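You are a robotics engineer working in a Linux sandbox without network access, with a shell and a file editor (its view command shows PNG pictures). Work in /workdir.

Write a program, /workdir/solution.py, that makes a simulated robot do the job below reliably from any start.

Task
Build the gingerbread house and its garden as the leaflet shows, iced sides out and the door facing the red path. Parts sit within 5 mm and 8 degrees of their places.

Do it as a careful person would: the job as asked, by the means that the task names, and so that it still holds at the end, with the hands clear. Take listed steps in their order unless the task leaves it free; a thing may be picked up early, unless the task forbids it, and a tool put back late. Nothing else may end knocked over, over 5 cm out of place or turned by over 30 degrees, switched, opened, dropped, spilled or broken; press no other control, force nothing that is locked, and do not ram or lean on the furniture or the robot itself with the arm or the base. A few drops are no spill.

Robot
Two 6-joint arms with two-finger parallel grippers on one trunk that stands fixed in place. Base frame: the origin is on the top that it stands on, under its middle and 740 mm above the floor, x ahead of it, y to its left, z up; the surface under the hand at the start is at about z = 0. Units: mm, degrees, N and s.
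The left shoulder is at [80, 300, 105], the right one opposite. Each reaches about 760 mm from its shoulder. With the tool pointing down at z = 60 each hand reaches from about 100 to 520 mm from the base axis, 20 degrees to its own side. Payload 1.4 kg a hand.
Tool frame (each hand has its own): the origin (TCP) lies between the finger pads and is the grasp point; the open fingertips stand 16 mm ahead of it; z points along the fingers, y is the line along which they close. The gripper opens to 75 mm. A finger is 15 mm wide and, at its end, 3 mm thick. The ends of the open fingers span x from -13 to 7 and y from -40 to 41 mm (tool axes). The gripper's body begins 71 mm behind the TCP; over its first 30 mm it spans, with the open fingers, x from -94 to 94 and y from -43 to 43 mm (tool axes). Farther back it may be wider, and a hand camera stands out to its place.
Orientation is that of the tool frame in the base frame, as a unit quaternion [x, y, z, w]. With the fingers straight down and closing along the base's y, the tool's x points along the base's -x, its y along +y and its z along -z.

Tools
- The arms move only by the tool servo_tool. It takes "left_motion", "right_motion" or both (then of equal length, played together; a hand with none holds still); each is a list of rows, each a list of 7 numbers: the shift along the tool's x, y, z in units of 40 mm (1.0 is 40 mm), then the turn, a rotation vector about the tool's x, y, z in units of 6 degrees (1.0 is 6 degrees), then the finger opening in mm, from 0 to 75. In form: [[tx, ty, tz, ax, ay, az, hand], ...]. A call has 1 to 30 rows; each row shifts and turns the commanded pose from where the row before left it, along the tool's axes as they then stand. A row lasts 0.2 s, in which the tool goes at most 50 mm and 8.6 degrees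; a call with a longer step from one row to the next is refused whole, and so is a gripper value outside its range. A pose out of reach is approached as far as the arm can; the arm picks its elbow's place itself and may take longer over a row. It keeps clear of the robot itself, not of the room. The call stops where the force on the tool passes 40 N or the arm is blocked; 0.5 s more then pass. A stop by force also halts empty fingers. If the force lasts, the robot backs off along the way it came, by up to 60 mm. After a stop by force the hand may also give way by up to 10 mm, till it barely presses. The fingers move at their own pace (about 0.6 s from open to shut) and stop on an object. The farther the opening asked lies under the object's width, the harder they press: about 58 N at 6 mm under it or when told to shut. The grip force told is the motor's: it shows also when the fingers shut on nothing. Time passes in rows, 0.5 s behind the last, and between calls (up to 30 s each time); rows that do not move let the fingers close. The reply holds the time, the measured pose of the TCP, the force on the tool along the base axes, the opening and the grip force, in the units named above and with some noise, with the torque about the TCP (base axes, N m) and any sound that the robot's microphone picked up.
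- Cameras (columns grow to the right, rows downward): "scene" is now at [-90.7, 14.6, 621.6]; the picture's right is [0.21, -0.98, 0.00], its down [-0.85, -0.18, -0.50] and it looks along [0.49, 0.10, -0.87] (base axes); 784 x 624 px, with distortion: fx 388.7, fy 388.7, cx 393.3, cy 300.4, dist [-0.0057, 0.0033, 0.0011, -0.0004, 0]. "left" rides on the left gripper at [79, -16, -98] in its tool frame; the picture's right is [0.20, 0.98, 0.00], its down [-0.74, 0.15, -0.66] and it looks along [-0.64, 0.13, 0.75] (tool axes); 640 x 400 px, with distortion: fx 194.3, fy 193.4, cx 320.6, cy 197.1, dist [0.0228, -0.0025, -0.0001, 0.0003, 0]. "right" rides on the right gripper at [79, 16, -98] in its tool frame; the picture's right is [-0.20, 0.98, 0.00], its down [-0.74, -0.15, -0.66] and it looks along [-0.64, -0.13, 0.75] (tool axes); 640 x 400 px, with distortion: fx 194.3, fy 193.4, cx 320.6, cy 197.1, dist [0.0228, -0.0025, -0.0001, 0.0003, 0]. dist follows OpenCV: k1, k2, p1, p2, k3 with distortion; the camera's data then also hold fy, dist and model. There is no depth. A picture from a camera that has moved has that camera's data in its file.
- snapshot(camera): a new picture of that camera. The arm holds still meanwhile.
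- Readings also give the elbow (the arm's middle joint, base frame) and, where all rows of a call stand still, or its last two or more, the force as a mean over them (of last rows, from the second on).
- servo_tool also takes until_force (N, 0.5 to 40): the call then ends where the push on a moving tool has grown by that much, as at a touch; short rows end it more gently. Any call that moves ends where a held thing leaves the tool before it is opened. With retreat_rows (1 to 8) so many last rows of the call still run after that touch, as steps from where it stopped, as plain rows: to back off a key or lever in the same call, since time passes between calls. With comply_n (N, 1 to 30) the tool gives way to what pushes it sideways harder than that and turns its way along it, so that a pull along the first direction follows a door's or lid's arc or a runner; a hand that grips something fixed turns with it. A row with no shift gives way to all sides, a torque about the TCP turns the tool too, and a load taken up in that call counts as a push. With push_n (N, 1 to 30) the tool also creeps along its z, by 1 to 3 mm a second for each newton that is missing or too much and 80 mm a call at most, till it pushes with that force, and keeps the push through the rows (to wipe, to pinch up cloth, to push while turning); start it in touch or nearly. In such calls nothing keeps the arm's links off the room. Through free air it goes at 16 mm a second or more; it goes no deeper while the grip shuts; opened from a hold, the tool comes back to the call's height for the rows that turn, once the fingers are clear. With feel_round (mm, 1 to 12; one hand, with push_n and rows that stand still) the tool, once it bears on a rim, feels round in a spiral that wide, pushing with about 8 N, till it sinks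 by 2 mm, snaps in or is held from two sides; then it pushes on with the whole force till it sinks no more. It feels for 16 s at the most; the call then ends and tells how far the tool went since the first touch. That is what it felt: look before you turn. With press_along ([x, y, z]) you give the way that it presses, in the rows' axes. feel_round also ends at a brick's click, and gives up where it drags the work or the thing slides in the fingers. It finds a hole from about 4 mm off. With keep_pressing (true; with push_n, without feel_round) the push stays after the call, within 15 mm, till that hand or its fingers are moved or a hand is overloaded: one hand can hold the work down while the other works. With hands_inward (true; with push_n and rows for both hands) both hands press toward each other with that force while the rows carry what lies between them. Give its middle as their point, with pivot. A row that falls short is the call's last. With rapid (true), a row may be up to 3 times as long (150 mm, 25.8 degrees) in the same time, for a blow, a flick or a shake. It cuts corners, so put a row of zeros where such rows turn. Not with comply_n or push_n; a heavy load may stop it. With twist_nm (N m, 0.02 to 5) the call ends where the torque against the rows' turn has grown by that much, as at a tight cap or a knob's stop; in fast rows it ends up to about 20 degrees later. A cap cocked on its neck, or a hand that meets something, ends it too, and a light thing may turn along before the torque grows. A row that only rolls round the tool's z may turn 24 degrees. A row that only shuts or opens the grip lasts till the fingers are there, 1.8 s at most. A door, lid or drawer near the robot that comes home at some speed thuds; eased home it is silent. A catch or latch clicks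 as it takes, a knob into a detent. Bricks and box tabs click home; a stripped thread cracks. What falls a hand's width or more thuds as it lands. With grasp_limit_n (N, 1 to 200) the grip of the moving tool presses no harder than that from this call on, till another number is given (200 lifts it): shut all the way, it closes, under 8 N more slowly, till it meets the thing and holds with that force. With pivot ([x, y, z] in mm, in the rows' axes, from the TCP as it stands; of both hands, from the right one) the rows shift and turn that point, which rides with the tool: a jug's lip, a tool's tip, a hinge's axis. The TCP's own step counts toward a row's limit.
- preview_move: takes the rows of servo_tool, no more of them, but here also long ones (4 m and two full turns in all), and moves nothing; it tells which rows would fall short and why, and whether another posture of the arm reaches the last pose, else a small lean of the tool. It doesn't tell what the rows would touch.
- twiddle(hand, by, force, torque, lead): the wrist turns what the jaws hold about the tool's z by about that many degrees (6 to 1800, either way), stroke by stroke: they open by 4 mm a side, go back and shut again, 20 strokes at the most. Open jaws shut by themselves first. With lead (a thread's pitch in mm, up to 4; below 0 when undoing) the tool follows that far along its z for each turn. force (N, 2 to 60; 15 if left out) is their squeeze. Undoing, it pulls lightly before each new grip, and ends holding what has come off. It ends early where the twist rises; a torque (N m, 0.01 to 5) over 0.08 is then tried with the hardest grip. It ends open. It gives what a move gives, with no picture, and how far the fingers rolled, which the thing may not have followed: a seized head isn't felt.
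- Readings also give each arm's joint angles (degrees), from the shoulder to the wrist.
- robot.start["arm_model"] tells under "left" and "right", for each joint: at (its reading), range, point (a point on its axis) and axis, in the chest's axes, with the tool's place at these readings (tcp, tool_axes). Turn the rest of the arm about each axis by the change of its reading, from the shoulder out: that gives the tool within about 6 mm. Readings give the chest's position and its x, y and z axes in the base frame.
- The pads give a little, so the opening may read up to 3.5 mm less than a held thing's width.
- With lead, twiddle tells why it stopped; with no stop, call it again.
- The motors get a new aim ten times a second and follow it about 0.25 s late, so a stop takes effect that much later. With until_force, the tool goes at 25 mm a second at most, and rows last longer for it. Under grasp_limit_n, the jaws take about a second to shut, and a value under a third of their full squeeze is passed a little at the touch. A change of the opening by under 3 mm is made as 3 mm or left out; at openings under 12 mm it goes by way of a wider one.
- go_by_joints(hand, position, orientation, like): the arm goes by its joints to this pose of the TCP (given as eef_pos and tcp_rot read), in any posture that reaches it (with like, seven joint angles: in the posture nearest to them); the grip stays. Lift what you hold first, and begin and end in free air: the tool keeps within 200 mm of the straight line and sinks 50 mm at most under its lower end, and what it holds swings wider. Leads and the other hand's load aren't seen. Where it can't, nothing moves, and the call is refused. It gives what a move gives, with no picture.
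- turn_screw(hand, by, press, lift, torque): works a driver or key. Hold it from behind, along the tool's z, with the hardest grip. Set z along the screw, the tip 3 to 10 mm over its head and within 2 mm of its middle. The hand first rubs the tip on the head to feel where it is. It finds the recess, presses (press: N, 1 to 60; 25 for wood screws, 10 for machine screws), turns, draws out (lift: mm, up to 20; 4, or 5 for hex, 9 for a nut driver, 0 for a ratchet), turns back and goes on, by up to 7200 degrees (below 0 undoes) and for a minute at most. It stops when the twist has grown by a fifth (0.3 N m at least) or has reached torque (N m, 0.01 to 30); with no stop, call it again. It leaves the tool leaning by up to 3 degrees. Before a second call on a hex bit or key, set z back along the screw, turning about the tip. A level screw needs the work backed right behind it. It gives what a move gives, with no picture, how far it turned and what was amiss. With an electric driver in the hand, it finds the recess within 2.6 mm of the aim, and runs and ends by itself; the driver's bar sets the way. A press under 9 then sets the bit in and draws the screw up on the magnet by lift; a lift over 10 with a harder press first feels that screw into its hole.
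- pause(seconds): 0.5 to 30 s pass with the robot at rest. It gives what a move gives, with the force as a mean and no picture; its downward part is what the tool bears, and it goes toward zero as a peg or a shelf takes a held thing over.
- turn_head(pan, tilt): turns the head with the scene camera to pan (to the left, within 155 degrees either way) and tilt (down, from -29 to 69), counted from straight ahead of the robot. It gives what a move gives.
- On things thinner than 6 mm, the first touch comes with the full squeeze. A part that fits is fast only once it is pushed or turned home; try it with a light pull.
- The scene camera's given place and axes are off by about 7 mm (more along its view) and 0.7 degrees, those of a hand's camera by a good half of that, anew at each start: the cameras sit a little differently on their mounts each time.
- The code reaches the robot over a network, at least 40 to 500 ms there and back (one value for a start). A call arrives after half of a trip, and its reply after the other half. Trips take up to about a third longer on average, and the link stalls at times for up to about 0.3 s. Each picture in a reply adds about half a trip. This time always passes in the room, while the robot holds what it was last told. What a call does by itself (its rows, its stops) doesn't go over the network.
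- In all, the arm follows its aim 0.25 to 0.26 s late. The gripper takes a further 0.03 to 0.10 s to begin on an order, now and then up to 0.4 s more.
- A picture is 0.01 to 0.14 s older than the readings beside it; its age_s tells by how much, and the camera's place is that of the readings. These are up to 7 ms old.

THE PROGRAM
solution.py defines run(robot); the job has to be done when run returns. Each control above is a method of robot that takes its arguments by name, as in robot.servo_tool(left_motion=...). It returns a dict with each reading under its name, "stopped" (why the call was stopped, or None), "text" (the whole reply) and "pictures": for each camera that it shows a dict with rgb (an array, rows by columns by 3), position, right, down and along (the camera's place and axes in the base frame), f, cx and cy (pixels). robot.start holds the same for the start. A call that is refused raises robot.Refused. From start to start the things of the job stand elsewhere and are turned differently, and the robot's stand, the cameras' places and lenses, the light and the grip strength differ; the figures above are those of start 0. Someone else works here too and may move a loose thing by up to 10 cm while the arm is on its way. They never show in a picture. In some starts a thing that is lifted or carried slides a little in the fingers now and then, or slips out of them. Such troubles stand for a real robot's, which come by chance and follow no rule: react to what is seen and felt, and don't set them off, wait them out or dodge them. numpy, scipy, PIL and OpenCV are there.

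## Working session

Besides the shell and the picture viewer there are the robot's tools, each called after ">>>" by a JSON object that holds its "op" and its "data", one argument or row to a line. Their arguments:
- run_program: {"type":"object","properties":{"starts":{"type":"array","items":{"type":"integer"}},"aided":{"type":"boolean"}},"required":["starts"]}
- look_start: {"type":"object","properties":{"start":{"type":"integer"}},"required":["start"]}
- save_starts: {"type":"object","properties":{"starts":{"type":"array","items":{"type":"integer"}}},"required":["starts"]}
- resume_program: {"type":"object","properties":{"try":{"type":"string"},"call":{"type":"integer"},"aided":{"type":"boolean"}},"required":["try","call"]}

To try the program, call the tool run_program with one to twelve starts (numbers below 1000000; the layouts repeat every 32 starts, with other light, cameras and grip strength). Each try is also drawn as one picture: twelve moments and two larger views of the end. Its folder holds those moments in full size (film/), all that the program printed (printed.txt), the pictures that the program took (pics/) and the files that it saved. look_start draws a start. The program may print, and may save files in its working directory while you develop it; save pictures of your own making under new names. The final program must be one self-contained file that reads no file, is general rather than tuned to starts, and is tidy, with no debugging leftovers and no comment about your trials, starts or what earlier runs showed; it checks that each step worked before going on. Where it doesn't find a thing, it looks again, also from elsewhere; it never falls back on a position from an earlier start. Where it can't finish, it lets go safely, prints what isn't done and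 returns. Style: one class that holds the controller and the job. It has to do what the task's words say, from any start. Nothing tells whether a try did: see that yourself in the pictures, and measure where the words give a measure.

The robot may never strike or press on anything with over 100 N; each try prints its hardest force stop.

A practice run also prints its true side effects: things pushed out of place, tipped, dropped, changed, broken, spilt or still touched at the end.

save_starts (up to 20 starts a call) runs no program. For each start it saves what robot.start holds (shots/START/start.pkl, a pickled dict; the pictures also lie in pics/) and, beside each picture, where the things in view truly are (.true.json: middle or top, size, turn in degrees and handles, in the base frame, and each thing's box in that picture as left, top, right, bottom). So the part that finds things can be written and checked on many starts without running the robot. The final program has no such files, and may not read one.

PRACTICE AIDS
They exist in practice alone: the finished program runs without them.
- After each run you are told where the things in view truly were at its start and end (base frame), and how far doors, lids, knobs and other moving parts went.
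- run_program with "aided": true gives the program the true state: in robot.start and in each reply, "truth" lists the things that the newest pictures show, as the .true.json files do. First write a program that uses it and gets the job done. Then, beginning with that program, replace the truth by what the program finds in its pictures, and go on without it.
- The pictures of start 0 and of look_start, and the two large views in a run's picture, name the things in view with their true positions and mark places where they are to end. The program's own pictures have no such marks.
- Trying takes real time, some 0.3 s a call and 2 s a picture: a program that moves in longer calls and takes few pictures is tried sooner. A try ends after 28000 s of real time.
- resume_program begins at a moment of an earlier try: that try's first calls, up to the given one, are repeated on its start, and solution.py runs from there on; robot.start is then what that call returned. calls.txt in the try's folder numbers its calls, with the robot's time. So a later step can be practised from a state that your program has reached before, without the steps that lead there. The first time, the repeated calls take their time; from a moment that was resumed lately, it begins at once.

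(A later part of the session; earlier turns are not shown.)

```bash
cd /workdir; cat src/3_vision.py src/4_parts.py
```

```text
# ---------------------------------------------------------------- pictures

CHANNEL_MIX = np.array([[0.33, 0.33, 0.33], [1.3, -1.3, 0], [0, 0.5, -0.5]], np.float32)
OUTLINE_BIAS = 0.35  # pixels by which a whole outline may look too wide or too narrow
HAND_LENS = dict(focal=np.full(2, 194.0), centre=np.array([320, 200]), distortion=np.zeros(5), size=np.array([640, 400]))


def make_view(picture, camera):
    image = cv2.GaussianBlur(np.asarray(picture["rgb"], np.float32), (0, 0), 0.6)
    focal = np.array([picture["f"], picture.get("fy", picture["f"])])
    return Record(camera=camera, image=image, log=np.log(cv2.GaussianBlur(image, (0, 0), 0.6) + 12), maps={},
                  focal=focal, centre=np.array([picture["cx"], picture["cy"]]), size=np.array(image.shape[1::-1]),
                  distortion=np.asarray(picture.get("dist", np.zeros(5)), float))


def halved(view):
    """The view at half its resolution, for things that fill it."""
    if "half" not in view.maps:
        picture = dict(rgb=cv2.resize(view.image, None, fx=0.5, fy=0.5, interpolation=cv2.INTER_AREA), dist=view.distortion,
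                       **dict(zip(("f", "fy", "cx", "cy"), np.r_[view.focal, view.centre - 0.5] / 2)))
        view.maps["half"] = make_view(picture, view.camera)
    return view.maps["half"]


def picture_pose(picture):
    pose = shift(*picture["position"])
    pose[:3, :3] = Rotation.from_matrix(np.transpose([picture[k] for k in ("right", "down", "along")])).as_matrix()
    return pose


def project(view, points):
    x, y = np.moveaxis(np.clip(points[..., :2] / np.maximum(points[..., 2:], 1e-3), -2.4, 2.4), -1, 0)
    k1, k2, p1, p2, k3 = view.distortion
    r = x * x + y * y
    gain = 1 + r * (k1 + r * (k2 + r * k3))
    bent = [x * gain + 2 * p1 * x * y + p2 * (r + 2 * x * x), y * gain + p1 * (r + 2 * y * y) + 2 * p2 * x * y]
    return np.stack(bent, -1) * view.focal + view.centre


def sight_lines(view, pixels):
    matrix = np.array([[view.focal[0], 0, view.centre[0]], [0, view.focal[1], view.centre[1]], [0, 0, 1]])
    flat = cv2.undistortPoints(np.asarray(pixels, float).reshape(-1, 1, 2), matrix, view.distortion).reshape(-1, 2)
    return np.c_[flat, np.ones(len(flat))]


def in_picture(view, points, border=5):
    pixels = project(view, points)
    inside = (pixels > border) & (pixels < view.size - 1 - border)
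    return inside.all(-1) & (points[..., 2] > 25)


def sample(image, pixels):
    return cv2.remap(image, pixels.astype(np.float32), None, cv2.INTER_LINEAR, borderMode=cv2.BORDER_REPLICATE)


def linearise(view, pose, edges):
    """Pixels of edge samples, their outward normals, their pixels per mm, and the pixels' slopes by the twist."""
    points = apply(pose, edges["point"])
    pixels = project(view, points)
    slopes = np.stack([project(view, points + 0.1 * axis) - pixels for axis in pose[:3, :3].T], -1) / 0.1
    along, out = (np.einsum("nij,nj->ni", slopes, edges[name]) for name in ("along", "out"))
    normals = unit(along[:, ::-1] * [1, -1])
    normals *= np.where(dot(normals, out) < 0, -1, 1)[:, None]
    return pixels, normals, length(along), np.concatenate([slopes, np.cross(edges["point"][:, None], slopes)], -1)


def facing_edges(view, pose, edges, most):
    """The edge samples that a camera could see, spread evenly over the picture; silhouettes become OUTLINE."""
    sight = inverse(pose)[:3, 3] - edges["point"]
    scale = view.focal[0] / length(sight)
    sight = unit(sight)
    face, flank, kind = dot(edges["face"], sight), dot(edges["flank"], sight), edges["kind"]
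    silhouette = (face > 0) != (flank > 0)
    shows = np.select([kind == MARK, kind == LINE, kind == FOLD],
                      [face > 0.02, face * scale > 0.3, silhouette | (np.minimum(face, flank) * scale > 0.45)], silhouette)
    shows &= in_picture(view, apply(pose, edges["point"]))
    edges, sight, silhouette = edges[shows], sight[shows], silhouette[shows]
    smooth = edges["kind"] == ROUND
    edges["along"][smooth] = unit(np.cross(edges["out"][smooth], sight[smooth]))
    edges["kind"][silhouette | (edges["kind"] == MARK)] = OUTLINE
    share = np.minimum(linearise(view, pose, edges)[2] * edges["step"] / 2.5, 1)
    share *= min(1, most / (share.sum() + 1))
    return edges[np.diff(np.floor(np.cumsum(share)), prepend=0) > 0]


def gradient(image):
    return np.stack([cv2.Sobel(image, -1, 1, 0), cv2.Sobel(image, -1, 0, 1)], -1) / 8


def response_map(view, key, blur):
    """Two channels per pixel: a colour's unit gradient, the doubled direction of any edge, or white lines."""
    if (key, blur) not in view.maps:
        if blur:
            response = cv2.GaussianBlur(response_map(view, key, 0), (0, 0), blur)
        elif key == "line":
            ridge = cv2.morphologyEx(view.log[..., 2].copy(), cv2.MORPH_TOPHAT, np.ones((7, 7), np.uint8))
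            ridge = 1.3 * ridge ** 2 / (ridge ** 2 + 0.1) - 0.15
            response = np.dstack([ridge, ridge])
        elif key == "any":
            gx, gy = np.moveaxis(gradient(view.log @ CHANNEL_MIX.T), -1, 0)
            xx, yy, xy = dot(gx, gx), dot(gy, gy), dot(gx, gy)
            response = np.dstack([xx - yy, 2 * xy]) / (xx + yy + 0.05 ** 2)[..., None]
        else:
            slope = gradient(view.log @ CONTRAST_WEIGHTS[key].astype(np.float32))
            response = slope / np.sqrt(dot(slope, slope) + 0.07 ** 2)[..., None]
        view.maps[key, blur] = response
    return view.maps[key, blur]


def edge_score(view, edges, normals, pixels, blur):
    """The mean response at the pixels (guesses x samples x 2) for each guess."""
    kind = edges["kind"]
    doubled = np.c_[normals[:, 0] ** 2 - normals[:, 1] ** 2, 2 * normals[:, 0] * normals[:, 1]]
    groups = [("any", kind != LINE, 0.45 * doubled), ("line", kind == LINE, np.full_like(normals, 0.5))]
    groups += [(c, (kind == OUTLINE) & (edges["colour"] == c), -0.7 * normals) for c in np.unique(edges["colour"])]
    score = np.zeros(len(pixels))
    for key, chosen, weights in groups:
        if chosen.any():
            values = sample(response_map(view, key, blur), pixels[:, chosen])
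            score += values.reshape(len(pixels), -1) @ weights[chosen].ravel().astype(np.float32)
    return score / len(edges)


def search_edges(view, pose, root, edges, random):
    """A coarse-to-fine random search for the best state; the twist is root @ state, the prior a unit Gaussian."""
    best, elite = np.zeros(6), np.zeros((1, 6))
    blur, first = None, True
    while blur != 0.7:
        pixels, normals, _, slopes = linearise(view, pose @ from_twist(root @ best), edges)
        slopes = slopes @ root
        _, gains, axes = np.linalg.svd(np.einsum("ni,nij->nj", normals, slopes), full_matrices=False)
        gains /= np.sqrt(len(edges))
        if blur is None:
            blur = next((b for b in (5.6, 2.8, 1.4) if gains[0] > 2.2 * b), 0.7)
        else:
            blur /= 2
        for reach in (2.0, 1.0):
            width = np.minimum(0.5, reach * blur / (gains + 1e-6)) / 2 if not first else np.full(6, 1.2)
            guesses = elite[random.integers(len(elite), size=1500 if first else 500)]
            guesses = np.vstack([elite, guesses + random.normal(size=guesses.shape) * width @ axes])
            moved = (guesses - best) @ slopes.reshape(-1, 6).T + pixels.ravel()
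            scores = edge_score(view, edges, normals, moved.reshape(len(guesses), -1, 2), blur)
            elite = guesses[np.argsort(0.004 * dot(guesses, guesses) / (0.3 + blur) - scores)[:12]]
            first = False
        best = elite[0]
    return best


def measure_edges(view, edges, pixels, normals, reach):
    """Offset along its normal and strength (0 to 1) of the likeliest edge near each sample."""
    steps = np.arange(-7, 7.1, 0.5)
    lines = pixels[:, None] + steps[:, None] * normals[:, None]
    profile = np.mean([sample(view.image, lines + k * (normals[:, ::-1] * [1, -1])[:, None]) for k in (-1, 0, 1)], 0)
    profile = profile / (profile[:, 9:-9].mean(1, keepdims=True) + 12)
    beside = {k: profile[:, 6 + k:len(steps) - 6 + k] for k in range(-6, 7)}
    slope = beside[1] - beside[-1]
    signed = -dot(slope, CONTRAST_WEIGHTS[edges["colour"]][:, None])
    unsigned = length(slope @ CHANNEL_MIX.T)
    outline = np.maximum(signed, 0) + 0.6 * unsigned * np.clip(1.6 + signed / (0.5 * unsigned + 0.02), 0.1, 1)
    ridge = sum(beside[0] + beside[1] / 2 + beside[-1] / 2 - beside[k] - beside[-k] for k in (3, 6))[..., 1:].mean(-1) / 7
    kind = edges["kind"][:, None]
    response = np.select([kind == OUTLINE, kind == LINE], [outline, np.maximum(ridge, 0)], 0.6 * unsigned)
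    before, here, after = response[:, :-2], response[:, 1:-1], response[:, 2:]
    offsets = steps[7:-7] + 0.25 * np.clip((after - before) / np.maximum(2 * here - before - after, 1e-6), -1, 1)
    strength = here ** 2 / (here ** 2 + 0.05 ** 2) * ((here >= before) & (here > after))
    choice = np.arange(len(edges)), np.argmax(strength * here ** 0.3 * np.exp(-0.5 * (offsets / reach) ** 2), 1)
    return offsets[choice], strength[choice]


def near_stripes(view, pose, edges):
    """Which edge samples of a candy stick at this pose have a red stripe beside them."""
    axis = (edges["point"][:, 2:] + np.arange(-14, 15, 2))[..., None] * UP
    colours = np.log(sample(view.image, project(view, apply(pose, axis))) / view.camera.white + 0.05)
    return (colours @ [1, -2.5, 1.5] > 0.2).any(1)


def fit_edges(view, pose, root, visible, strains, striped, random):
    """Fits a shape, seen at about this pose, to the picture; visible(pose) gives the edge samples in sight. The
    shape may be off by about each of the strains (3 x 3)."""
    edges = visible(pose)
    if len(edges) < 12:
        return None
    state = np.r_[search_edges(view, pose, root, edges[::len(edges) // 160 + 1], random), np.zeros(len(strains) + 1)]
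    for step, reach in enumerate((2.0, 1.5, 1.2, 1.0, 1.0)):
        now = pose @ from_twist(root @ state[:6])
        if step in (0, 2):
            edges = visible(now)
            if len(edges) < 12:
                return None
        pixels, normals, _, slopes = linearise(view, now, edges)
        slopes = np.einsum("ni,nij->nj", normals, slopes)
        faults = np.c_[OUTLINE_BIAS * (edges["kind"] == OUTLINE), dot(edges["point"] @ strains, slopes[:, :3]).T]
        offsets, strength = measure_edges(view, edges, pixels + normals * (faults @ state[6:, None]), normals, reach)
        share = np.where(edges["kind"] == FOLD, 0.5, 1.0)
        white, change = np.c_[slopes @ root, faults], 0 * state
        for _ in range(3):
            weights = share * strength / (1 + ((offsets - white @ change) / (0.6 * reach)) ** 2) ** 2
            weights *= min(1, 50 / len(edges)) / 0.4 ** 2
            change = np.linalg.solve(white.T * weights @ white + np.eye(len(state)), white.T @ (weights * offsets) - state)
        state = state + change
    hits = strength * np.exp(-0.5 * ((offsets - white @ change) / 0.7) ** 2)
    hits *= near_stripes(view, now, edges) if striped else 1
    shared = slopes.T * weights @ faults
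    information = slopes.T * weights @ slopes
    information -= shared @ np.linalg.solve(faults.T * weights @ faults + np.eye(len(strains) + 1), shared.T)
    return Record(twist=root @ state[:6], information=information, edges=edges, hits=hits, faults=state[6:],
                  quality=share @ hits / share.sum(), evidence=share @ (hits - 0.4) - 0.25 * state @ state)


# Log ratios of red to green and of green to blue, in white light.
TINTS = {"yellow": (0.23, 1.15), "orange": (0.56, 0.84), "red": (1.08, 0.04), "pink": (0.43, -0.13),
         "green": (-0.6, 0.56), "purple": (0.56, -0.66), "ginger": (0.48, 0.38), "table": (0.3, 0.54),
         "knot": (0.36, 0.7), "tray": (0.24, 0.34), "white": (0, 0), "cream": (0.14, 0.14)}


def tinted(view, tint, icing=1):
    """A mask of the pixels that have that tint, or one of those that it names, under icing so many pixels wide."""
    if icing not in view.maps:
        image = cv2.morphologyEx(view.image, cv2.MORPH_OPEN, np.ones((icing, icing)))
        ratios = -np.diff(np.log(image / view.camera.white + 0.05), axis=-1)
        view.maps[icing] = cdist(ratios.reshape(-1, 2) * [1.6, 1], np.array(list(TINTS.values())) * [1.6, 1]).argmin(1)
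    mask = np.array([name in tint for name in TINTS], np.uint8)[view.maps[icing]].reshape(view.image.shape[:2])
    return cv2.morphologyEx(cv2.morphologyEx(mask, cv2.MORPH_OPEN, np.ones((2, 2))), cv2.MORPH_CLOSE, np.ones((5, 5)))


def blobs(view, tint):
    """Middles and areas, in pixels, of the patches of that tint."""
    _, _, stats, middles = cv2.connectedComponentsWithStats(tinted(view, tint))
    return middles[1:], stats[1:, cv2.CC_STAT_AREA]


def behind_balls(eye, points, balls):
    rays = points - eye
    centres = balls[:, :3] - eye
    nearest = np.clip(unit(rays) @ centres.T, 0, length(rays)[:, None] - 1)
    gaps = dot(centres, centres) - 2 * nearest * (unit(rays) @ centres.T) + nearest ** 2
    return (gaps < (balls[:, 3] + 0.6) ** 2).any(1)


# ---------------------------------------------------------------- the parts: how they are held, lie and fit

FLIPS = spin("z", [0, 180])
SPINS = spin("z", np.arange(0, 360, 15))
END_OVER_END = spin("x", 180)
GRIP_FORCE = 15.0
HOLE_DEPTH = 11.0
CAMERA_SIGHT = np.array([-0.6, 0, 0.8])  # from a hand's camera to its fingertips
# Offsets in a part's x and y that are tried in turn till it goes in.
NUDGES = [(0, 0), (0, 0), (0, 0), (2, 0), (-2, 0), (0, 1.6), (0, -1.6), (4, 0), (-4, 0)]
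SPIRAL = arc(0, 0, 1, 0, 1050, 36) * np.r_[np.linspace(0.8, 4, 32), 3, 2, 1, 0][:, None]
NUDGES_ACROSS = [(0, y) for y in (0, 0, -1.2, 1.2, 0, -0.6, 0.6, -2.4, 2.4, -1.8, 1.8)]


def grasps(spot, turns, depth, width, pinch, cost=0.0, unfit=0.0):
    """Tool poses in the part's frame. The pads meet the part at the spot, that far along the tool's z, and bring
    the pinch points (given from the spot) into the middle between them. A grasp costs more for seating the part if
    it is unfit for that."""
    return [Record(pose=shift(*spot) @ turn @ flip @ POINT_DOWN @ shift(1, 0, -depth), width=width, cost=cost, unfit=unfit,
                   pinch=np.add(spot, pinch)) for turn in turns for flip in FLIPS]


def rim_grasps(x, z, width, angle=0):
    """Grasps on two edges of a plate that lies flat, with the fingertips just clear of the ground. The jaws close at
    that angle to its x axis."""
    turns = spin("y", angle) @ spin("x", [90, -90]) @ spin("z", 90)
    return [grasp for tilt, depth in ((0, 13.8), (14, 15.4), (-14, 15.4), (26, 17.2), (-26, 17.2))
            for grasp in grasps((x, 0, z), turns @ spin("y", tilt), depth, width, [(0, 0, 0)], abs(tilt) / 4)]


def tilts(low, high, step=10):
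    return spin("y", np.arange(low, high + 1, step))


def kind(form, holds, turns, rests, tint, patch, mark=(0, 0, 0), feet=((0, 0, 0),), rims=(), **more):
    """Turns leave the part looking the same. Rests are its poses on a flat top, below the mark, which is the middle
    of a patch (mm2) of that tint. Its seat bears it at the feet, and may be a tight fit, with more leeway along some
    of the part's axes. The wobble is by how many degrees the part may turn any way in the jaws."""
    def fits(grasp):
        balls = carried(grasp.pose, hand_balls(1, grasp.width + 3))
        return (surface_distance(SHAPES[form], balls[:, :3]) > balls[:, 3]).all()
    fields = dict(grasps=list(filter(fits, holds)), rims=list(filter(fits, rims)), turns=turns, rests=rests, tint=tint,
                  patch=patch, mark=np.array(mark, float), feet=np.array(feet, float), wobble=0.0, tight=False, leeway=1.0,
                  nudges=NUDGES)
    return Record(**{**fields, **more})


def plate_kind(form, heights, tint, patch, rims, edgewise=()):
    """Is taken by its faces at these heights, or by its edges at some (height, width). When it has fallen, it is
    taken by the rims, or by its faces anywhere along its outline."""
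    faces, edges = [(10, 0, 0), (-10, 0, 0), (0, 0, 10)], [(0, 0, -6), (0, 0, 6)]
    holds = [grasp for rank, z in enumerate(heights) for grasp in
             grasps((0, 0, z), tilts(-60, 60, 5), 10.5 if form == "upper tree" else 8, 6, faces, rank / 2)]
    holds += [grasp for z, width in edgewise
              for grasp in grasps((0, 0, z), spin("z", 90) @ tilts(-60, 60, 5), 9, width, edges, 3)]
    middle = 0.55 * SHAPES[form].low[2] + 0.45 * SHAPES[form].high[2]
    rests = shift(0, 0, 3) @ spin("x", [90, -90]) @ shift(0, 0, -middle)
    rims = [grasp for rim in rims for grasp in rim_grasps(*rim)]
    for turn in tilts(60, 300, 30):
        ray = middle * UP + np.outer(np.arange(90), turn[:3, 2])
        for spot in ray[surface_distance(SHAPES[form], ray + 7 * turn[:3, 2]) < 0][-1:]:
            rims += grasps(spot, turn @ tilts(-20, 20, 20), 11, 6, faces, 3)
    turns = FLIPS[:1] if "wall" in form or "gable" in form else FLIPS
    return kind(form, holds, turns, rests, tint, patch, (0, 0, middle), rims=rims)


def lollipop_kind(colour):
    """The stick would break in the jaws, so it is held by the ball, which should not hide the stick."""
    holds = [grasp for slant in (0, 20, -20, 40, -40, 55, -55) for depth, cost in ((7.5, 0), (11, 2.5)) for grasp in
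             grasps((0, 0, 0), spin("x", slant) @ tilts(0, 130), depth, 2 * BALL, [(0, 0, 0)], cost + abs(slant) / 20)]
    for grasp in holds:
        grasp.unfit = 25 * (-grasp.pose[2, :3] @ CAMERA_SIGHT > 0.87)
    return kind(colour + " lollipop", holds, SPINS, [shift(0, 0, BALL) @ spin("y", 80.2)], colour, 480,
                feet=[(0, 0, HOLE_DEPTH - LOLLIPOP_TIP)], wobble=4.0, tight=True, nudges=[(0, 0)] * 5)


def gumdrop_kind(colour):
    axis = [(0, 0, -5), (0, 0, 5)]
    holds = [grasp for z, depth, cost in ((3, 9, 0), (3, 11, 0.3), (5, 11.5, 0.8), (5, 13, 2))
             for grasp in grasps((0, 0, z), tilts(0, 130), depth, 18, axis, cost)]
    holds += grasps((0, 0, 0), [UPRIGHT], 11, 2 * GUMDROP_HALF, [(0, 0, 0)], 3)
    rests = [shift(0, 0, GUMDROP_HALF), shift(0, 0, 9) @ spin("y", 90)]
    return kind(colour + " gumdrop", holds, SPINS, rests, colour, 380, wobble=1.0)


def roof_kind():
    """The grip narrows the whole panel, so its slots meet the pegs only if the jaws close across it."""
    holds = [grasp for tilt, depth in ((0, 9), (15, 10), (-15, 10), (30, 11), (-30, 11)) for turn in range(-90, 90, 15)
             for grasp in grasps((0, 0, 11), [spin("z", 90 + turn) @ spin("y", tilt)], depth, 22, [(0, 0, -6), (0, 0, 6)],
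                                 abs(tilt) / 30, {0: 0, 15: 2, 30: 25}.get(abs(turn), np.inf))]
    return kind("roof", holds, FLIPS, [shift(0, 0, 6)], "pink", 560, (0, 0, 10), [(0, 59.5, 0), (0, -59.5, 0)],
                wobble=1.5, tight=True, leeway=np.array([3.0, 1, 1]), nudges=NUDGES_ACROSS)


def stick_kind():
    holds = grasps((0, 0, 0), tilts(45, 135, 5), 12.5, 12, [(0, 0, -8), (0, 0, 8)])
    turns = np.concatenate([SPINS, END_OVER_END @ SPINS])
    return kind("candy stick", holds, turns, [shift(0, 0, 6) @ spin("y", 90)], "red or pink", 100, feet=[(0, 0, 50), (0, 0, -50)])


GABLE_RIMS = [(0, -10, 70), (40, 88.5, 16.6, 45), (-40, 88.5, 16.6, -45)]
KINDS = {
    "wall": plate_kind("wall", (44,), "ginger", 6000, [(44, 29.5, 59, 90), (-44, 29.5, 59, 90), (0, -10, 60)]),
    "back gable": plate_kind("back gable", (90, 76, 62), "ginger", 9000, GABLE_RIMS),
    "front gable": plate_kind("front gable", (90, 76, 62), "ginger", 8000, GABLE_RIMS),
    "lower tree": plate_kind("lower tree", (32, 44), "green", 2000, [(0, 2.5, 56), (0, -10, 24)]),
    "upper tree": plate_kind("upper tree", (69,), "green", 2000, [(0, 3, 56), (0, 43.5, 33)]),
    "fence": plate_kind("fence", (19,), "ginger", 1400, [(0, 6, 48), (0, -10, 34)], [(17, 48)]),
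    "man": plate_kind("man", (30, 42), "ginger", 1400, [(0, 2.5, 32), (0, -10, 20), (0, 28, 40)], [(44.5, 18.4), (28, 40)]),
    "roof": roof_kind(),
    "candy stick": stick_kind(),
    **{colour + " lollipop": lollipop_kind(colour) for colour in LOLLIPOP_HOLES},
    **{colour + " gumdrop": gumdrop_kind(colour) for colour in GUMDROP_HOLES},
}
LOOSE = ["roof", "roof", "red lollipop", "orange lollipop", "yellow gumdrop"]


def station(parent, pose, depth=0.0, way=UP, aside=(0, 0, 0), **more):
    """A place for a part. It comes out along the way, is free after that depth, and then also moves aside. The place
    needs other seats to be filled; with an anchor, it shifts with that point of their parts."""
    fields = dict(parent=parent, pose=pose, depth=depth, way=np.asarray(way, float), aside=np.asarray(aside, float),
                  needs=[], anchor=None, toll=0.0, part=None)
    return Record(**{**fields, **more})


def leaflet_seats(board):
    """The parts' places on the board, in the leaflet's order."""
    seats = {}

    def add(name, form, pose, depth=TAB, **more):
        seats[name] = station(board, pose, depth, name=name, form=form, tries=0, retouches=2, **more)

    for hand, side in SIDES.items():
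        add(hand + " wall", "wall", shift(WALL_X, side * WALL_Y, 0) @ spin("z", 90 + 90 * side))
    for name, x, side in zip(("back gable", "front gable"), GABLE_X, (1, -1)):
        add(name, name, shift(x, 0, 0) @ spin("z", 90 * side), aside=(0.6 * side, 0, 0))
    for colour, (x, y) in LOLLIPOP_HOLES.items():
        add(colour + " lollipop", colour + " lollipop", shift(x, y, LOLLIPOP_TIP - HOLE_DEPTH), HOLE_DEPTH)
    for colour, (x, y) in GUMDROP_HOLES.items():
        add(colour + " gumdrop", colour + " gumdrop", shift(x, y, GUMDROP_HALF - HOLE_DEPTH), HOLE_DEPTH)
    house = [seats[name] for name in ("left wall", "right wall", "back gable", "front gable")]
    for hand, side in SIDES.items():
        slope = shift(WALL_X, 0, RIDGE) @ spin("x", -45 * side)
        add(hand + " roof panel", "roof", slope @ shift(0, side * PEG_FROM_RIDGE, 6) @ spin("z", 90), PEG,
            way=slope[:3, 2], needs=house)
    add("candy stick", "candy stick", shift(WALL_X, 0, RIDGE + 8.5) @ spin("y", 90), 0,
        needs=[seats[hand + " roof panel"] for hand in SIDES], anchor=0 * UP)
    for hand, side in SIDES.items():
        add(hand + " lower tree half", "lower tree", shift(TREE_X, side * TREE_Y, 0) @ spin("z", 90))
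    for hand, side in SIDES.items():
        add(hand + " upper tree half", "upper tree", shift(TREE_X, side * TREE_Y, 0), 58,
            needs=[seats[hand + " lower tree half"]], anchor=45 * UP)
    for hand, side in SIDES.items():  # The fences go in leaning a little, so that the hand clears the roof.
        add(hand + " fence", "fence", shift(FRONT_X - 0.4, side * FENCE_Y, 0) @ spin("y", -3.5) @ spin("z", 90))
    add("gingerbread man", "man", shift(FRONT_X, 0, 0) @ spin("z", 90))
    return list(seats.values())


# Whose empty seats a part may stand in while it is taken anew; by default those of its own form.
LODGINGS = {"wall": ("wall", "back gable", "front gable"), "back gable": ("front gable",)}
```

```bash
cd /workdir; cat src/5_filter.py src/7_motion.py
```

```text
# ---------------------------------------------------------------- the controller and the job

# An arm's errors, per joint: offset, sag per N m, change over the range, play; then the twist of its foot.
JOINT_PLAY = np.array([0.16, 0.07, 0.07, 0.12, 0.2, 0.15])
ARM_SPREAD = np.diag(np.r_[np.r_[[1, 1, 1.2, 2.8, 1.8, 3.3], [0.01, 0.08, 0.15, 0.6, 1.5, 2], [0.3] * 6, JOINT_PLAY] ** 2,
                           np.diag(spread(1.5, 0.2))])
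USUAL_ERRORS = np.r_[np.zeros(6), [0, 0.05, 0.08, 0.25, 0.5, 0], np.zeros(18)]
JOINT_MIDDLE = np.array([0.0, 25, 75, 60, 0, 0])
FIT_FLOOR = spread(0.12, 0.15)
ON_TABLE = spread((1, 1, 0.02), (0.01, 0.01, 0.4))
IN_SLOT = spread((0.8, 0.7, 0.3), (1.5, 0.4, 0.9))
IN_JAWS = spread((1, 0.1, 1), (0.2, 1.6, 0.2))
LOOSE_IN_SEAT = spread((1, 1, 3), (5, 5, 2))
ASTRAY = spread(3, 5)
SEEN_WELL = 0.52
SIZE_DOUBT = {"board": 0.0005, "jaws": 0.0, "lollipop": 0.025, "gumdrop": 0.025, "stick": 0.015}
PAD_GIVE = 0.8
ROW_UNITS = np.r_[[40.0] * 3, [6 * DEGREE] * 3]
DITHER = np.array([0.95, 1.8, -2.2, 1.7, 1.5, 1.3])
ROOMY, SNUG = 16.0, 8.0  # by how much the jaws open wider than the part
HOVER, POISE = 20.0, 5.0  # heights over a seat's mouth at which a part arrives and is lined up
LEAST_ROOM, LEAST_GAP = 1.8, -1.5
SHOULDER, SHOULDER_LAG = np.eye(6)[1], 0.6
PARK = np.array([55.0, -2, 80, 75, 0, 0])


class Trouble(Exception):
    """A step did not work out as it should."""


class Hemmed(Trouble):
    """An arm has no clear way to its goal."""


class Turned(Trouble):
    """A part has turned so far in the jaws that the arm needs a new plan."""


class Builder:
    def __init__(self, robot):
        self.robot = robot
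        self.random = np.random.default_rng(0)
        self.covariance = np.zeros((0, 0))
        self.frames, self.things, self.parts, self.arms = [], [], [], {}
        for hand, side in SIDES.items():
            joints = read_joints(hand, robot.start)
            arm = self.add_frame(hand, None, ARM_SPREAD, side=side, errors=USUAL_ERRORS.copy(), joints=joints,
                                 command=joints, opening=75.0, width=75.0, squeeze=0.0, held=None, grasp=None, parked=False, trust=0.0,
                                 way_back=None, hover=None, witness=False)
            arm.camera = self.add_frame(hand, arm, spread((3, 3.5, 4.5), 0.45), CAMERA_MOUNTS[hand], white=None)
            arm.jaws = self.add_frame("jaws", arm, spread(0.25, 0.4), slack=None)
            self.arms[hand] = arm
        self.head = self.add_frame("head", None, spread(1e-3, 1e-3))
        self.scene = self.add_frame("scene", self.head, spread((5, 5, 9), 0.7), white=None)
        self.board = self.add_thing("board", slack=9 * ON_TABLE)
        self.trays = {name: self.add_thing("tray", slack=9 * ON_TABLE) for name in STOCK}
        self.tops = [self.board, *self.trays.values()]
        self.seats = leaflet_seats(self.board)
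        self.surroundings, self.gaze, self.slots = [], None, []
        for name, tray in self.trays.items():
            for form, pose in STOCK[name]:
                part = self.add_part(form)
                part.station, part.slack = station(tray, pose, TAB, form=form, part=part), 4 * IN_SLOT
                self.slots.append(part.station)
                self.reset(part, tray, pose, 2 * IN_SLOT)
        for form in LOOSE:
            self.add_part(form)

    # ------------------------------------------------------------ what is where

    def add_frame(self, name, parent, covariance, pose=np.eye(4), errors=None, **more):
        """Adds an arm, a camera or a thing to the filter; its error is a twist in its own frame."""
        start = len(self.covariance)
        frame = Record(name=name, parent=parent, pose=pose, errors=errors, at=slice(start, start + len(covariance)), **more)
        self.covariance = np.pad(self.covariance, (0, len(covariance)))
        self.frames.append(frame)
        self.loosen(frame, covariance)
        return frame

    def add_thing(self, form, slack):
        """Slack is how far the thing may have slid when it is not quite where it was."""
        thing = self.add_frame(form, None, slack, shape=SHAPES[form], slack=slack, found=False)
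        self.things.append(thing)
        return thing

    def add_part(self, form):
        part = self.add_thing(form, slack=ASTRAY)
        vars(part).update(kind=KINDS[form], station=None, looks=0, setbacks=0, berth=0.0, ghost=False, spare=ROOMY)
        self.parts.append(part)
        return part

    def loosen(self, frame, covariance):
        self.covariance[frame.at, frame.at] += covariance

    def reset(self, frame, parent, pose, covariance):
        """Forgets a thing's pose and takes this one, relative to the parent."""
        frame.parent, frame.pose = parent, pose
        self.covariance[frame.at] = self.covariance[:, frame.at] = 0
        self.loosen(frame, covariance)

    def remap(self, frame, mapping):
        self.covariance[frame.at] = mapping @ self.covariance
        self.covariance[:, frame.at] = self.covariance @ mapping.T

    def attach(self, frame, parent, turn=np.eye(4)):
        """Lets a thing move with another parent from now on; a turn of its symmetry may rename its axes."""
        world = self.where(frame) @ turn
        self.remap(frame, adjoint(inverse(world)) @ (self.twists(frame) - self.twists(parent)))
        frame.parent, frame.pose, frame.slack = parent, inverse(self.where(parent)) @ world, turned(frame.slack, turn)

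    def error_basis(self, arm, joints):
        terms = (np.ones(6), gravity_torques(arm.side, joints), (joints - JOINT_MIDDLE) / 50, np.ones(6))
        return np.hstack([np.diag(term) for term in terms])

    def joint_error(self, arm, joints):
        return self.error_basis(arm, joints) @ arm.errors[:24]

    def arm_pose(self, arm, joints):
        return from_twist(arm.errors[24:]) @ tool_pose(arm.side, joints + self.joint_error(arm, joints))

    def aim(self, arm, pose):
        """The joint readings at which the tool truly has this pose."""
        joints = solve_joints(arm.side, inverse(from_twist(arm.errors[24:])) @ pose)
        return joints - self.joint_error(arm, joints - self.joint_error(arm, joints))

    def where(self, frame):
        if frame is None:
            return np.eye(4)
        if frame.errors is None:
            return self.where(frame.parent) @ frame.pose
        return self.arm_pose(frame, frame.joints)

    def twists(self, frame):
        """How each of the filter's errors moves the frame, as twists in the base frame."""
        if frame is None:
            return np.zeros((6, len(self.covariance)))
        matrix = self.twists(frame.parent)
        if frame.errors is None:
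            matrix[:, frame.at] = adjoint(self.where(frame))
        else:
            by_joint = joint_twists(frame.side, frame.joints) @ self.error_basis(frame, frame.joints)
            matrix[:, frame.at] = np.hstack([by_joint, np.eye(6)])
        return matrix

    def relative_errors(self, frame, reference):
        """How each of the filter's errors moves the frame against the reference, in the frame's axes."""
        return adjoint(inverse(self.where(frame))) @ (self.twists(frame) - self.twists(reference))

    def doubt(self, frame, reference):
        mapping = self.relative_errors(frame, reference)
        return mapping @ self.covariance @ mapping.T + 1e-12 * np.eye(6)

    def correct(self, frame, reference, twist, information):
        """Takes in that the frame is best estimated as off by this twist, with that much new information."""
        shared = self.covariance @ self.relative_errors(frame, reference).T
        prior = self.doubt(frame, reference)
        change = shared @ np.linalg.solve(prior, twist)
        self.covariance -= shared @ np.linalg.solve(np.eye(6) + information @ prior, information) @ shared.T
        self.covariance = (self.covariance + self.covariance.T) / 2
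        for other in self.frames:
            if other.errors is None:
                other.pose = other.pose @ from_twist(change[other.at])
            else:
                other.errors = other.errors + change[other.at]

    def constrain(self, frame, reference, slopes, errors, deviation):
        """Takes in that these errors, which change with the frame's twist by the slopes, are about zero."""
        information = slopes.T @ slopes / deviation ** 2
        total = np.linalg.inv(self.doubt(frame, reference)) + information
        self.correct(frame, reference, np.linalg.solve(total, -slopes.T @ errors / deviation ** 2), information)

    def track_arm(self, arm, joints):
        """Takes new joint readings; the play of the joints is known less the farther they have moved."""
        kept = np.exp(-np.abs(joints - arm.joints).max() / 12)
        play = slice(arm.at.start + 18, arm.at.start + 24)
        self.covariance[play] *= kept
        self.covariance[:, play] *= kept
        self.covariance[play, play] += np.diag((1 - kept ** 2) * JOINT_PLAY ** 2)
        arm.errors[18:24] *= kept
        arm.joints = joints

    def known(self):
        return [thing for thing in self.things if thing.found]

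    def is_held(self, thing):
        return any(arm.held is thing for arm in self.arms.values())

    def middle(self, thing):
        return apply(self.where(thing), (thing.shape.low + thing.shape.high) / 2)[0]

    def ground(self, points):
        """The height of the table, board or tray under each point."""
        heights = np.zeros(points.shape[:-1])
        for top in self.tops:
            pose = self.where(top)
            over = (np.abs(apply(inverse(pose), points)[..., :2]) < top.shape.high[:2]).all(-1)
            heights[over] = pose[2, 3]
        return heights

    # ------------------------------------------------------------ seeing

    def take_view(self, camera):
        picture = self.robot.snapshot(camera=camera.name)["pictures"][camera.name]
        view = make_view(picture, camera)
        if camera is self.scene:
            self.head.pose = picture_pose(picture)
        else:
            arm = camera.parent
            self.track_arm(arm, solve_joints(arm.side, picture_pose(picture) @ inverse(CAMERA_MOUNTS[arm.name])))
            arm.jaws.shape = jaw_shape(arm.width)
            self.observe(view, arm.jaws)
        return view

    def arm_balls(self, arm):
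        hand = carried(self.where(arm), hand_balls(arm.side, arm.width))
        return np.vstack([hand, link_balls(arm.side, arm.joints)])

    def obstruction(self, view, thing):
        """A test for which points (base frame) are hidden by the robot or by things other than this one."""
        eye = self.where(view.camera)[:3, 3]
        balls = np.vstack([POLE_BALLS] + [self.arm_balls(arm) for arm in self.arms.values() if arm.jaws is not thing])
        balls = balls[length(balls[:, :3] - eye) > balls[:, 3] + 45]
        others = [(other.shape, inverse(self.where(other))) for other in self.known() if other is not thing]

        def hidden(points):
            blocked = behind_balls(eye, points, balls)
            for form, local in others:
                blocked |= blocks_sight(form, (local @ np.r_[eye, 1])[:3], apply(local, points), -0.3)
            return blocked | (points[:, 2] < -2)
        return hidden

    def edges_in_sight(self, view, thing):
        """A function from the thing's pose in the camera's frame to those of its edge samples that show. A held
        thing is narrower along the jaws' way."""
        camera, hidden, form = self.where(view.camera), self.obstruction(view, thing), thing.shape
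        for arm in self.arms.values():
            if arm.held is thing:
                squeeze = np.diag([1, min(1, (arm.width + PAD_GIVE) / arm.grasp.width), 1, 1])
                form = shape((form.solids, form.edges), frame=inverse(thing.pose) @ squeeze @ thing.pose)

        def visible(pose):
            edges = facing_edges(view, pose, form.edges, 400)
            edges = edges[~blocks_sight(form, inverse(pose)[:3, 3], edges["point"], 0.6)]
            if thing.name == "candy stick":  # Its stripes blur when it is seen end on.
                edges = edges[np.abs(unit(inverse(pose)[:3, 3] - edges["point"])[:, 2]) < 0.94]
            return edges[~hidden(apply(camera @ pose, edges["point"]))]
        return visible

    def fit(self, view, thing, slack=0.0):
        """Fits the thing's edges to the picture, within what is known of its pose; changes nothing."""
        root = np.linalg.cholesky(self.doubt(thing, view.camera) + slack)
        pose = inverse(self.where(view.camera)) @ self.where(thing)
        strains = [SIZE_DOUBT.get(thing.name.split()[-1], 0.005) * np.eye(3)]
        if self.is_held(thing):
            strains.append(0.015 * np.outer(thing.pose[1, :3], thing.pose[1, :3]))
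        if "lollipop" in thing.name:  # One picture does not show how far the stick points toward the camera.
            tipping = np.outer(UP, unit(inverse(pose)[:3, 3] * [1, 1, 0]))
            strains.append(0.3 * (tipping - tipping.T))
        if thing.name == "roof" and pose[2, 3] < 150:
            view = halved(view)
        result = fit_edges(view, pose, root, self.edges_in_sight(view, thing), np.array(strains),
                           thing.name == "candy stick", self.random)
        if result:
            result.slack = slack
        return result

    def accept(self, view, thing, result):
        self.loosen(thing, result.slack)
        information = result.information @ np.linalg.inv(np.eye(6) + FIT_FLOOR @ result.information)
        self.correct(thing, view.camera, result.twist, information)
        if thing is self.board and view.camera.white is None:
            snow = np.c_[self.random.uniform(-100, 100, (400, 2)), np.zeros(400)]
            snow = apply(inverse(self.where(view.camera)) @ self.where(thing), snow)
            colours = sample(view.image, project(view, snow[in_picture(view, snow)])[None])[0]
            view.camera.white = np.median(colours[colours[:, 2] >= np.percentile(colours[:, 2], 70)], 0)

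    def find_ends(self, view, stick):
        """Slides the candy stick along itself in the filter to where its ends fit; its sides do not tell that."""
        pose, best, slide = stick.pose, 0.0, 0.0
        for offset in range(-80, 81, 8):
            stick.pose = pose @ shift(0, 0, offset)
            result = self.fit(view, stick, spread((0.5, 0.5, 3), 0.5))
            if result and result.quality > SEEN_WELL and result.evidence + 5 * (offset == 0) > best:
                best, slide = result.evidence + 5 * (offset == 0), offset + result.twist[2]
        stick.pose = pose @ shift(0, 0, slide * (abs(slide) > 2))
        self.loosen(stick, spread((0, 0, min(abs(slide), 3)), 0))

    def observe(self, view, thing):
        """Updates the thing from the picture. True if it was seen, False if it is missing, None if out of sight."""
        if thing.name == "candy stick":
            self.find_ends(view, thing)
        result = self.fit(view, thing)
        if result is None:
            return None
        slid = thing.slack is not None and self.fit(view, thing, thing.slack)
        if slid and slid.evidence > result.evidence + 3 + 0.04 * len(result.edges):
            result = slid
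        if result.quality > SEEN_WELL:
            self.accept(view, thing, result)
        return bool(result.quality > SEEN_WELL)

    def look(self, camera, *things):
        """Takes a picture and updates the things from it in turn; tells what was seen of the last."""
        view = self.take_view(camera)
        return [self.observe(view, thing) for thing in things if thing and thing.found][-1]

    # ------------------------------------------------------------ moving

    def read(self, reply):
        for hand, arm in self.arms.items():
            self.track_arm(arm, read_joints(hand, reply))
            arm.width, arm.squeeze = reply[hand + "_gripper_width"], reply[hand + "_grip_force"]

    def has_hold(self, arm):
        return arm.width > 2.5 and arm.squeeze > 3.5

    def rows(self, arm, path):
        poses = tool_pose(arm.side, np.vstack([arm.command, path]))
        steps = [to_twist(step) / ROW_UNITS for step in inverse(poses[:-1]) @ poses[1:]]
        return {arm.name + "_motion": [[*map(float, step), float(arm.opening)] for step in steps]}

    def permitted(self, arm, path):
        """Whether the robot can follow the path without meeting itself."""
        picks = np.linspace(0, len(path) - 1, min(len(path), 30)).round().astype(int)
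        return "would meet" not in self.robot.preview_move(**self.rows(arm, path[picks]))["text"]

    def play(self, arm, path, **options):
        """Commands the joint angles of the path, one row each."""
        arm.parked = False
        for start in range(0, len(path), 30):
            piece = path[start:start + 30]
            reply = self.robot.servo_tool(**self.rows(arm, piece), **options)
            self.read(reply)
            arm.command = piece[-1]
            short = "out of reach" in reply["text"]
            for halted in self.arms.values() if reply["stopped"] else [arm] * short:
                halted.command, halted.trust = halted.joints, 0.0
            for holder in self.arms.values():
                if holder.held and not self.has_hold(holder):
                    self.lose(holder)
            if reply["stopped"]:
                raise Trouble(f"the {arm.name} arm {reply['stopped']}")
            if short:
                raise Hemmed(f"the {arm.name} arm fell short")

    def shaken(self, path, strengths):
        """The path with a dither that frees the joints from their friction."""
        dither = np.outer(strengths * (-1.0) ** np.arange(len(path)), DITHER)
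        room = np.maximum(np.minimum(path - JOINT_LOW, JOINT_HIGH - path), 0)
        return path + np.clip(dither, -room, room)

    def settle(self, arm, path, strengths, free=True):
        """Plays the path, and lets the dither die away at its end so that the arm rests where it is told to be. In
        free air that also shows where the robot takes its command to be, which is otherwise only summed up."""
        rest = np.tile(path[-1], (8, 1))
        self.play(arm, self.shaken(np.vstack([path, rest]), np.r_[np.broadcast_to(strengths, len(path)), np.linspace(1, 0, 8)]))
        if free:
            miss = arm.joints - arm.command
            arm.command, arm.trust = arm.command + (1 - arm.trust * (length(miss * JOINT_REACH) < 5)) * miss, 0.6

    def glide(self, arm, pose, step=7.0, free=True):
        """Takes the tool along a straight line to the pose."""
        start = self.arm_pose(arm, arm.command)
        twist = to_twist(inverse(start) @ pose)
        count = int(max(length(twist[:3]) / step, length(twist[3:]) / (1.8 * DEGREE))) + 1
        path = np.array([self.aim(arm, start @ from_twist(share * twist)) for share in np.arange(1, count + 1) / count])
        if joint_room(path, bend=6).min() < 0:
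            raise Trouble(f"the {arm.name} arm cannot reach that far")
        self.settle(arm, path, 0.85, free)

    def obstacles(self, *ignored):
        things = self.known() + [part for part in self.parts if part.ghost and not part.found]
        things = [thing for thing in things if not any(thing is other for other in ignored)]
        return self.surroundings + [(thing.shape, self.where(thing)) for thing in things]

    def clearance(self, balls, obstacles, robot=TRUNK_BALLS, most=45.0, table=True):
        """The least gap, up to a limit, between each set of balls and the table, the obstacles and the robot."""
        centres, radii = balls[..., :3].reshape(-1, 3), balls[..., 3].ravel()
        gaps = np.minimum(centres[:, 2] - radii, most) if table else np.full(len(radii), most)
        low, high = centres - (radii + most)[:, None], centres + (radii + most)[:, None]
        floor, roof = low.min(0), high.max(0)
        for form, pose in obstacles:
            hull = apply(pose, form.hull)
            if (hull.min(0) < roof).all() and (hull.max(0) > floor).all():
                near = np.flatnonzero(((low < hull.max(0)) & (high > hull.min(0))).all(1))
                gaps[near] = np.minimum(gaps[near], surface_distance(form, apply(inverse(pose), centres[near])) - radii[near])
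        for *centre, radius in robot[((robot[:, :3] + robot[:, 3:] > floor) & (robot[:, :3] - robot[:, 3:] < roof)).all(1)]:
            near = np.flatnonzero((low[:, 2] < centre[2] + radius) & (np.abs(centres[:, 1] - centre[1]) < radius + 2 * most))
            gaps[near] = np.minimum(gaps[near], length(centres[near] - centre) - radius - radii[near])
        return gaps.reshape(balls.shape[:-1]).min(-1)

    def self_gap(self, arm, joints, both=True):
        """The room between the hand's bounds and the robot, with or without its other arm, at each posture."""
        other = self.other(arm)
        robot = [link_balls(other.side, other.joints), carried(tool_pose(other.side, other.joints), HAND_BOUNDS)]
        robot = np.vstack([TRUNK_BALLS, *robot * both])
        balls = np.concatenate([carried(tool_pose(arm.side, joints), HAND_BOUNDS), link_balls(arm.side, joints)[:, 4:]], 1)
        return np.minimum(self.clearance(balls, [], robot, table=False), fold_gap(arm.side, joints, HAND_BOUNDS))

    def arm_clearance(self, arm, joints, berth=0.0):
        """The room around the arm and what it holds at each of these joint readings; the robot itself is given
        a wider berth if asked."""
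        own = self.self_gap(arm, joints) + 14 - berth
        joints = joints + self.joint_error(arm, joints.mean(0))
        balls = hand_balls(arm.side, arm.width if arm.held else max(arm.width, arm.opening))
        if arm.held:
            balls = np.vstack([balls, specks(apply(arm.jaws.pose @ arm.held.pose, arm.held.shape.hull))])
        tools, folded = from_twist(arm.errors[24:]) @ tool_pose(arm.side, joints), fold_gap(arm.side, joints, balls)
        balls = np.concatenate([carried(tools, balls), link_balls(arm.side, joints)[:, 4:]], 1)
        other = self.other(arm)
        robot = [TRUNK_BALLS, link_balls(other.side, other.joints), carried(self.where(other), HAND_BOUNDS)]
        return np.min([self.clearance(balls, self.obstacles(arm.held), np.vstack(robot)), 2 * folded, own], 0)

    def leg(self, arm, start, goal, ends, berth):
        """Closely spaced joint readings from start to goal, the room at each, and a cost that grows with tightness.
        Less room will do near the ends of the whole way, given as (tool position, room there)."""
        distance = length((goal - start) * JOINT_REACH)
        path = np.linspace(start, goal, int(distance / 14) + 2)
        gaps, tips = self.arm_clearance(arm, path, berth), tool_pose(arm.side, path)[:, :3, 3]
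        needed = np.min([np.minimum(min(0.6 * gap, gap - 2) + 0.04 * length(tips - tip), 14) for tip, gap in ends], 0)
        tightness = np.mean((np.maximum(30 - gaps, 0) / 8) ** 2)
        return Record(path=path, gaps=gaps, cost=30 + distance * (1 + tightness) if (gaps > needed).all() else np.inf)

    def raised(self, arm, joints):
        """Postures with the tool higher up."""
        pose = tool_pose(arm.side, joints)
        lifted = solve_joints(arm.side, shift(0, 0, np.array([25, 55, 90, 140])) @ pose)
        backed = solve_joints(arm.side, pose @ shift(0, 0, np.array([-35, -80])))
        leaned = joints + [(0, -s, e, p, 0, 0) for s, e, p in ((5, 1, 0), (10, 4, 2), (17, 7, 0), (28, 14, 0))]
        upright = [(joints[0] + pan, *fold, 0, joints[5]) for pan in (-20, 0, 20) for fold in ((-25, 85, 80), (5, 55, 80))]
        return np.vstack([lifted, backed, leaned, upright])

    def route(self, arm, goal, berth):
        """A clear way through joint space: the cheapest chain of legs over raised and random postures."""
        nodes = np.array([arm.command, goal])
        ends = list(zip(tool_pose(arm.side, nodes)[:, :3, 3], self.arm_clearance(arm, nodes, berth)))
        extra, legs = np.vstack([self.raised(arm, joints) for joints in nodes]), {}
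        for _ in range(5):
            extra = extra[joint_room(extra) > 2]
            if len(extra):
                nodes = np.vstack([nodes, extra[self.arm_clearance(arm, extra, berth) > min(ends[0][1], ends[1][1], 14) - 1]])
            guesses = cdist(nodes * JOINT_REACH, nodes * JOINT_REACH) + 30
            heights = tool_pose(arm.side, nodes)[:, 2, 3]
            doubts = 0.05 + np.exp(-(heights + heights[:, None]) / 160)
            for trial in range(70):
                costs = guesses * (1 + trial * doubts)
                for pair, leg in legs.items():
                    costs[pair] = leg.cost
                before, chain = dijkstra(costs, indices=0, return_predecessors=True)[1], [1]
                while chain[0] > 0:
                    chain.insert(0, before[chain[0]])
                if chain[0] < 0:
                    break
                untried = [pair for pair in zip(chain, chain[1:]) if pair not in legs]
                if not untried:
                    return [legs[pair] for pair in zip(chain, chain[1:])]
                for pair in untried:
                    legs[pair] = self.leg(arm, *nodes[list(pair)], ends, berth)
            extra = nodes[self.random.integers(len(nodes), size=30)]
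            extra = extra + self.random.normal((0, -6, 2, 0, 0, 0), 10, (30, 6)) * self.random.uniform(0.2, 1.3, (30, 1))
        raise Hemmed(f"no clear way for the {arm.name} arm")

    def paced(self, arm, legs):
        """Rows of joint readings and the room there; slow where there is little room, and toward the end."""
        rows = []
        for leg in legs:
            poses = tool_pose(arm.side, leg.path)
            steps = inverse(poses[:-1]) @ poses[1:]
            sweeps = Rotation.from_matrix(steps[:, :3, :3]).magnitude() / DEGREE
            gaps = np.minimum(leg.gaps[1:], leg.gaps[:-1])
            times = np.max([length(steps[:, :3, 3]) / np.clip(gaps, 8, 42), sweeps / np.clip(gaps / 4, 2.5, 7.5),
                            np.abs(np.diff(leg.path[:, :3], axis=0)).max(1) / 5], 0)
            if leg is legs[-1]:
                times *= 1 + 2 * np.exp(-np.cumsum(times[::-1])[::-1] / 0.8)
            clock = np.r_[0, np.cumsum(times + 1e-6)]
            ticks = np.linspace(0, clock[-1], int(clock[-1]) + 2)[1:]
            rows += list(np.transpose([np.interp(ticks, clock, column) for column in np.c_[leg.path, leg.gaps].T]))
        return np.array(rows)

    def back_off(self, arm):
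        """Moves the arm a little away from the robot itself, if it is near it."""
        if self.self_gap(arm, arm.command[None])[0] < 18:
            goals = arm.command + np.clip(self.random.normal(0, 15, (300, 6)) / JOINT_REACH, -6, 6)
            goals = goals[(joint_room(goals) > 1) & (self.arm_clearance(arm, goals) > self.arm_clearance(arm, arm.command[None]))]
            for goal in goals[np.argsort(-self.self_gap(arm, goals))][:8] if len(goals) else ():
                path = np.linspace(arm.command, goal, 4)[1:]
                if self.permitted(arm, path):
                    return self.play(arm, path)

    def travel(self, arm, goal, settle=False, beyond=()):
        """Goes to the joint readings by a clear way, with dither where there is little room. The robot has to
        permit that way, and the postures beyond it."""
        for berth in (0, 15, 30):
            rows = self.paced(arm, self.route(arm, goal, berth))
            if self.permitted(arm, np.vstack([rows[:, :6], *beyond])):
                break
            self.back_off(arm)
        else:
            raise Hemmed(f"the {arm.name} arm would meet the robot")
        strengths = np.r_[0.6 * (rows[:-1, 6] < 13), 0]
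        arm.way_back = np.vstack([rows[-2::-1, :6], arm.command])
        if settle:
            self.settle(arm, rows[:, :6], strengths)
        else:
            self.play(arm, self.shaken(rows[:, :6], strengths))

    def park(self, arm):
        if not arm.parked:
            self.travel(arm, PARK * [arm.side, 1, 1, 1, 1, 1])
            arm.parked = True

    def make_room(self, arm):
        if not self.other(arm).held:
            self.park(self.other(arm))
```

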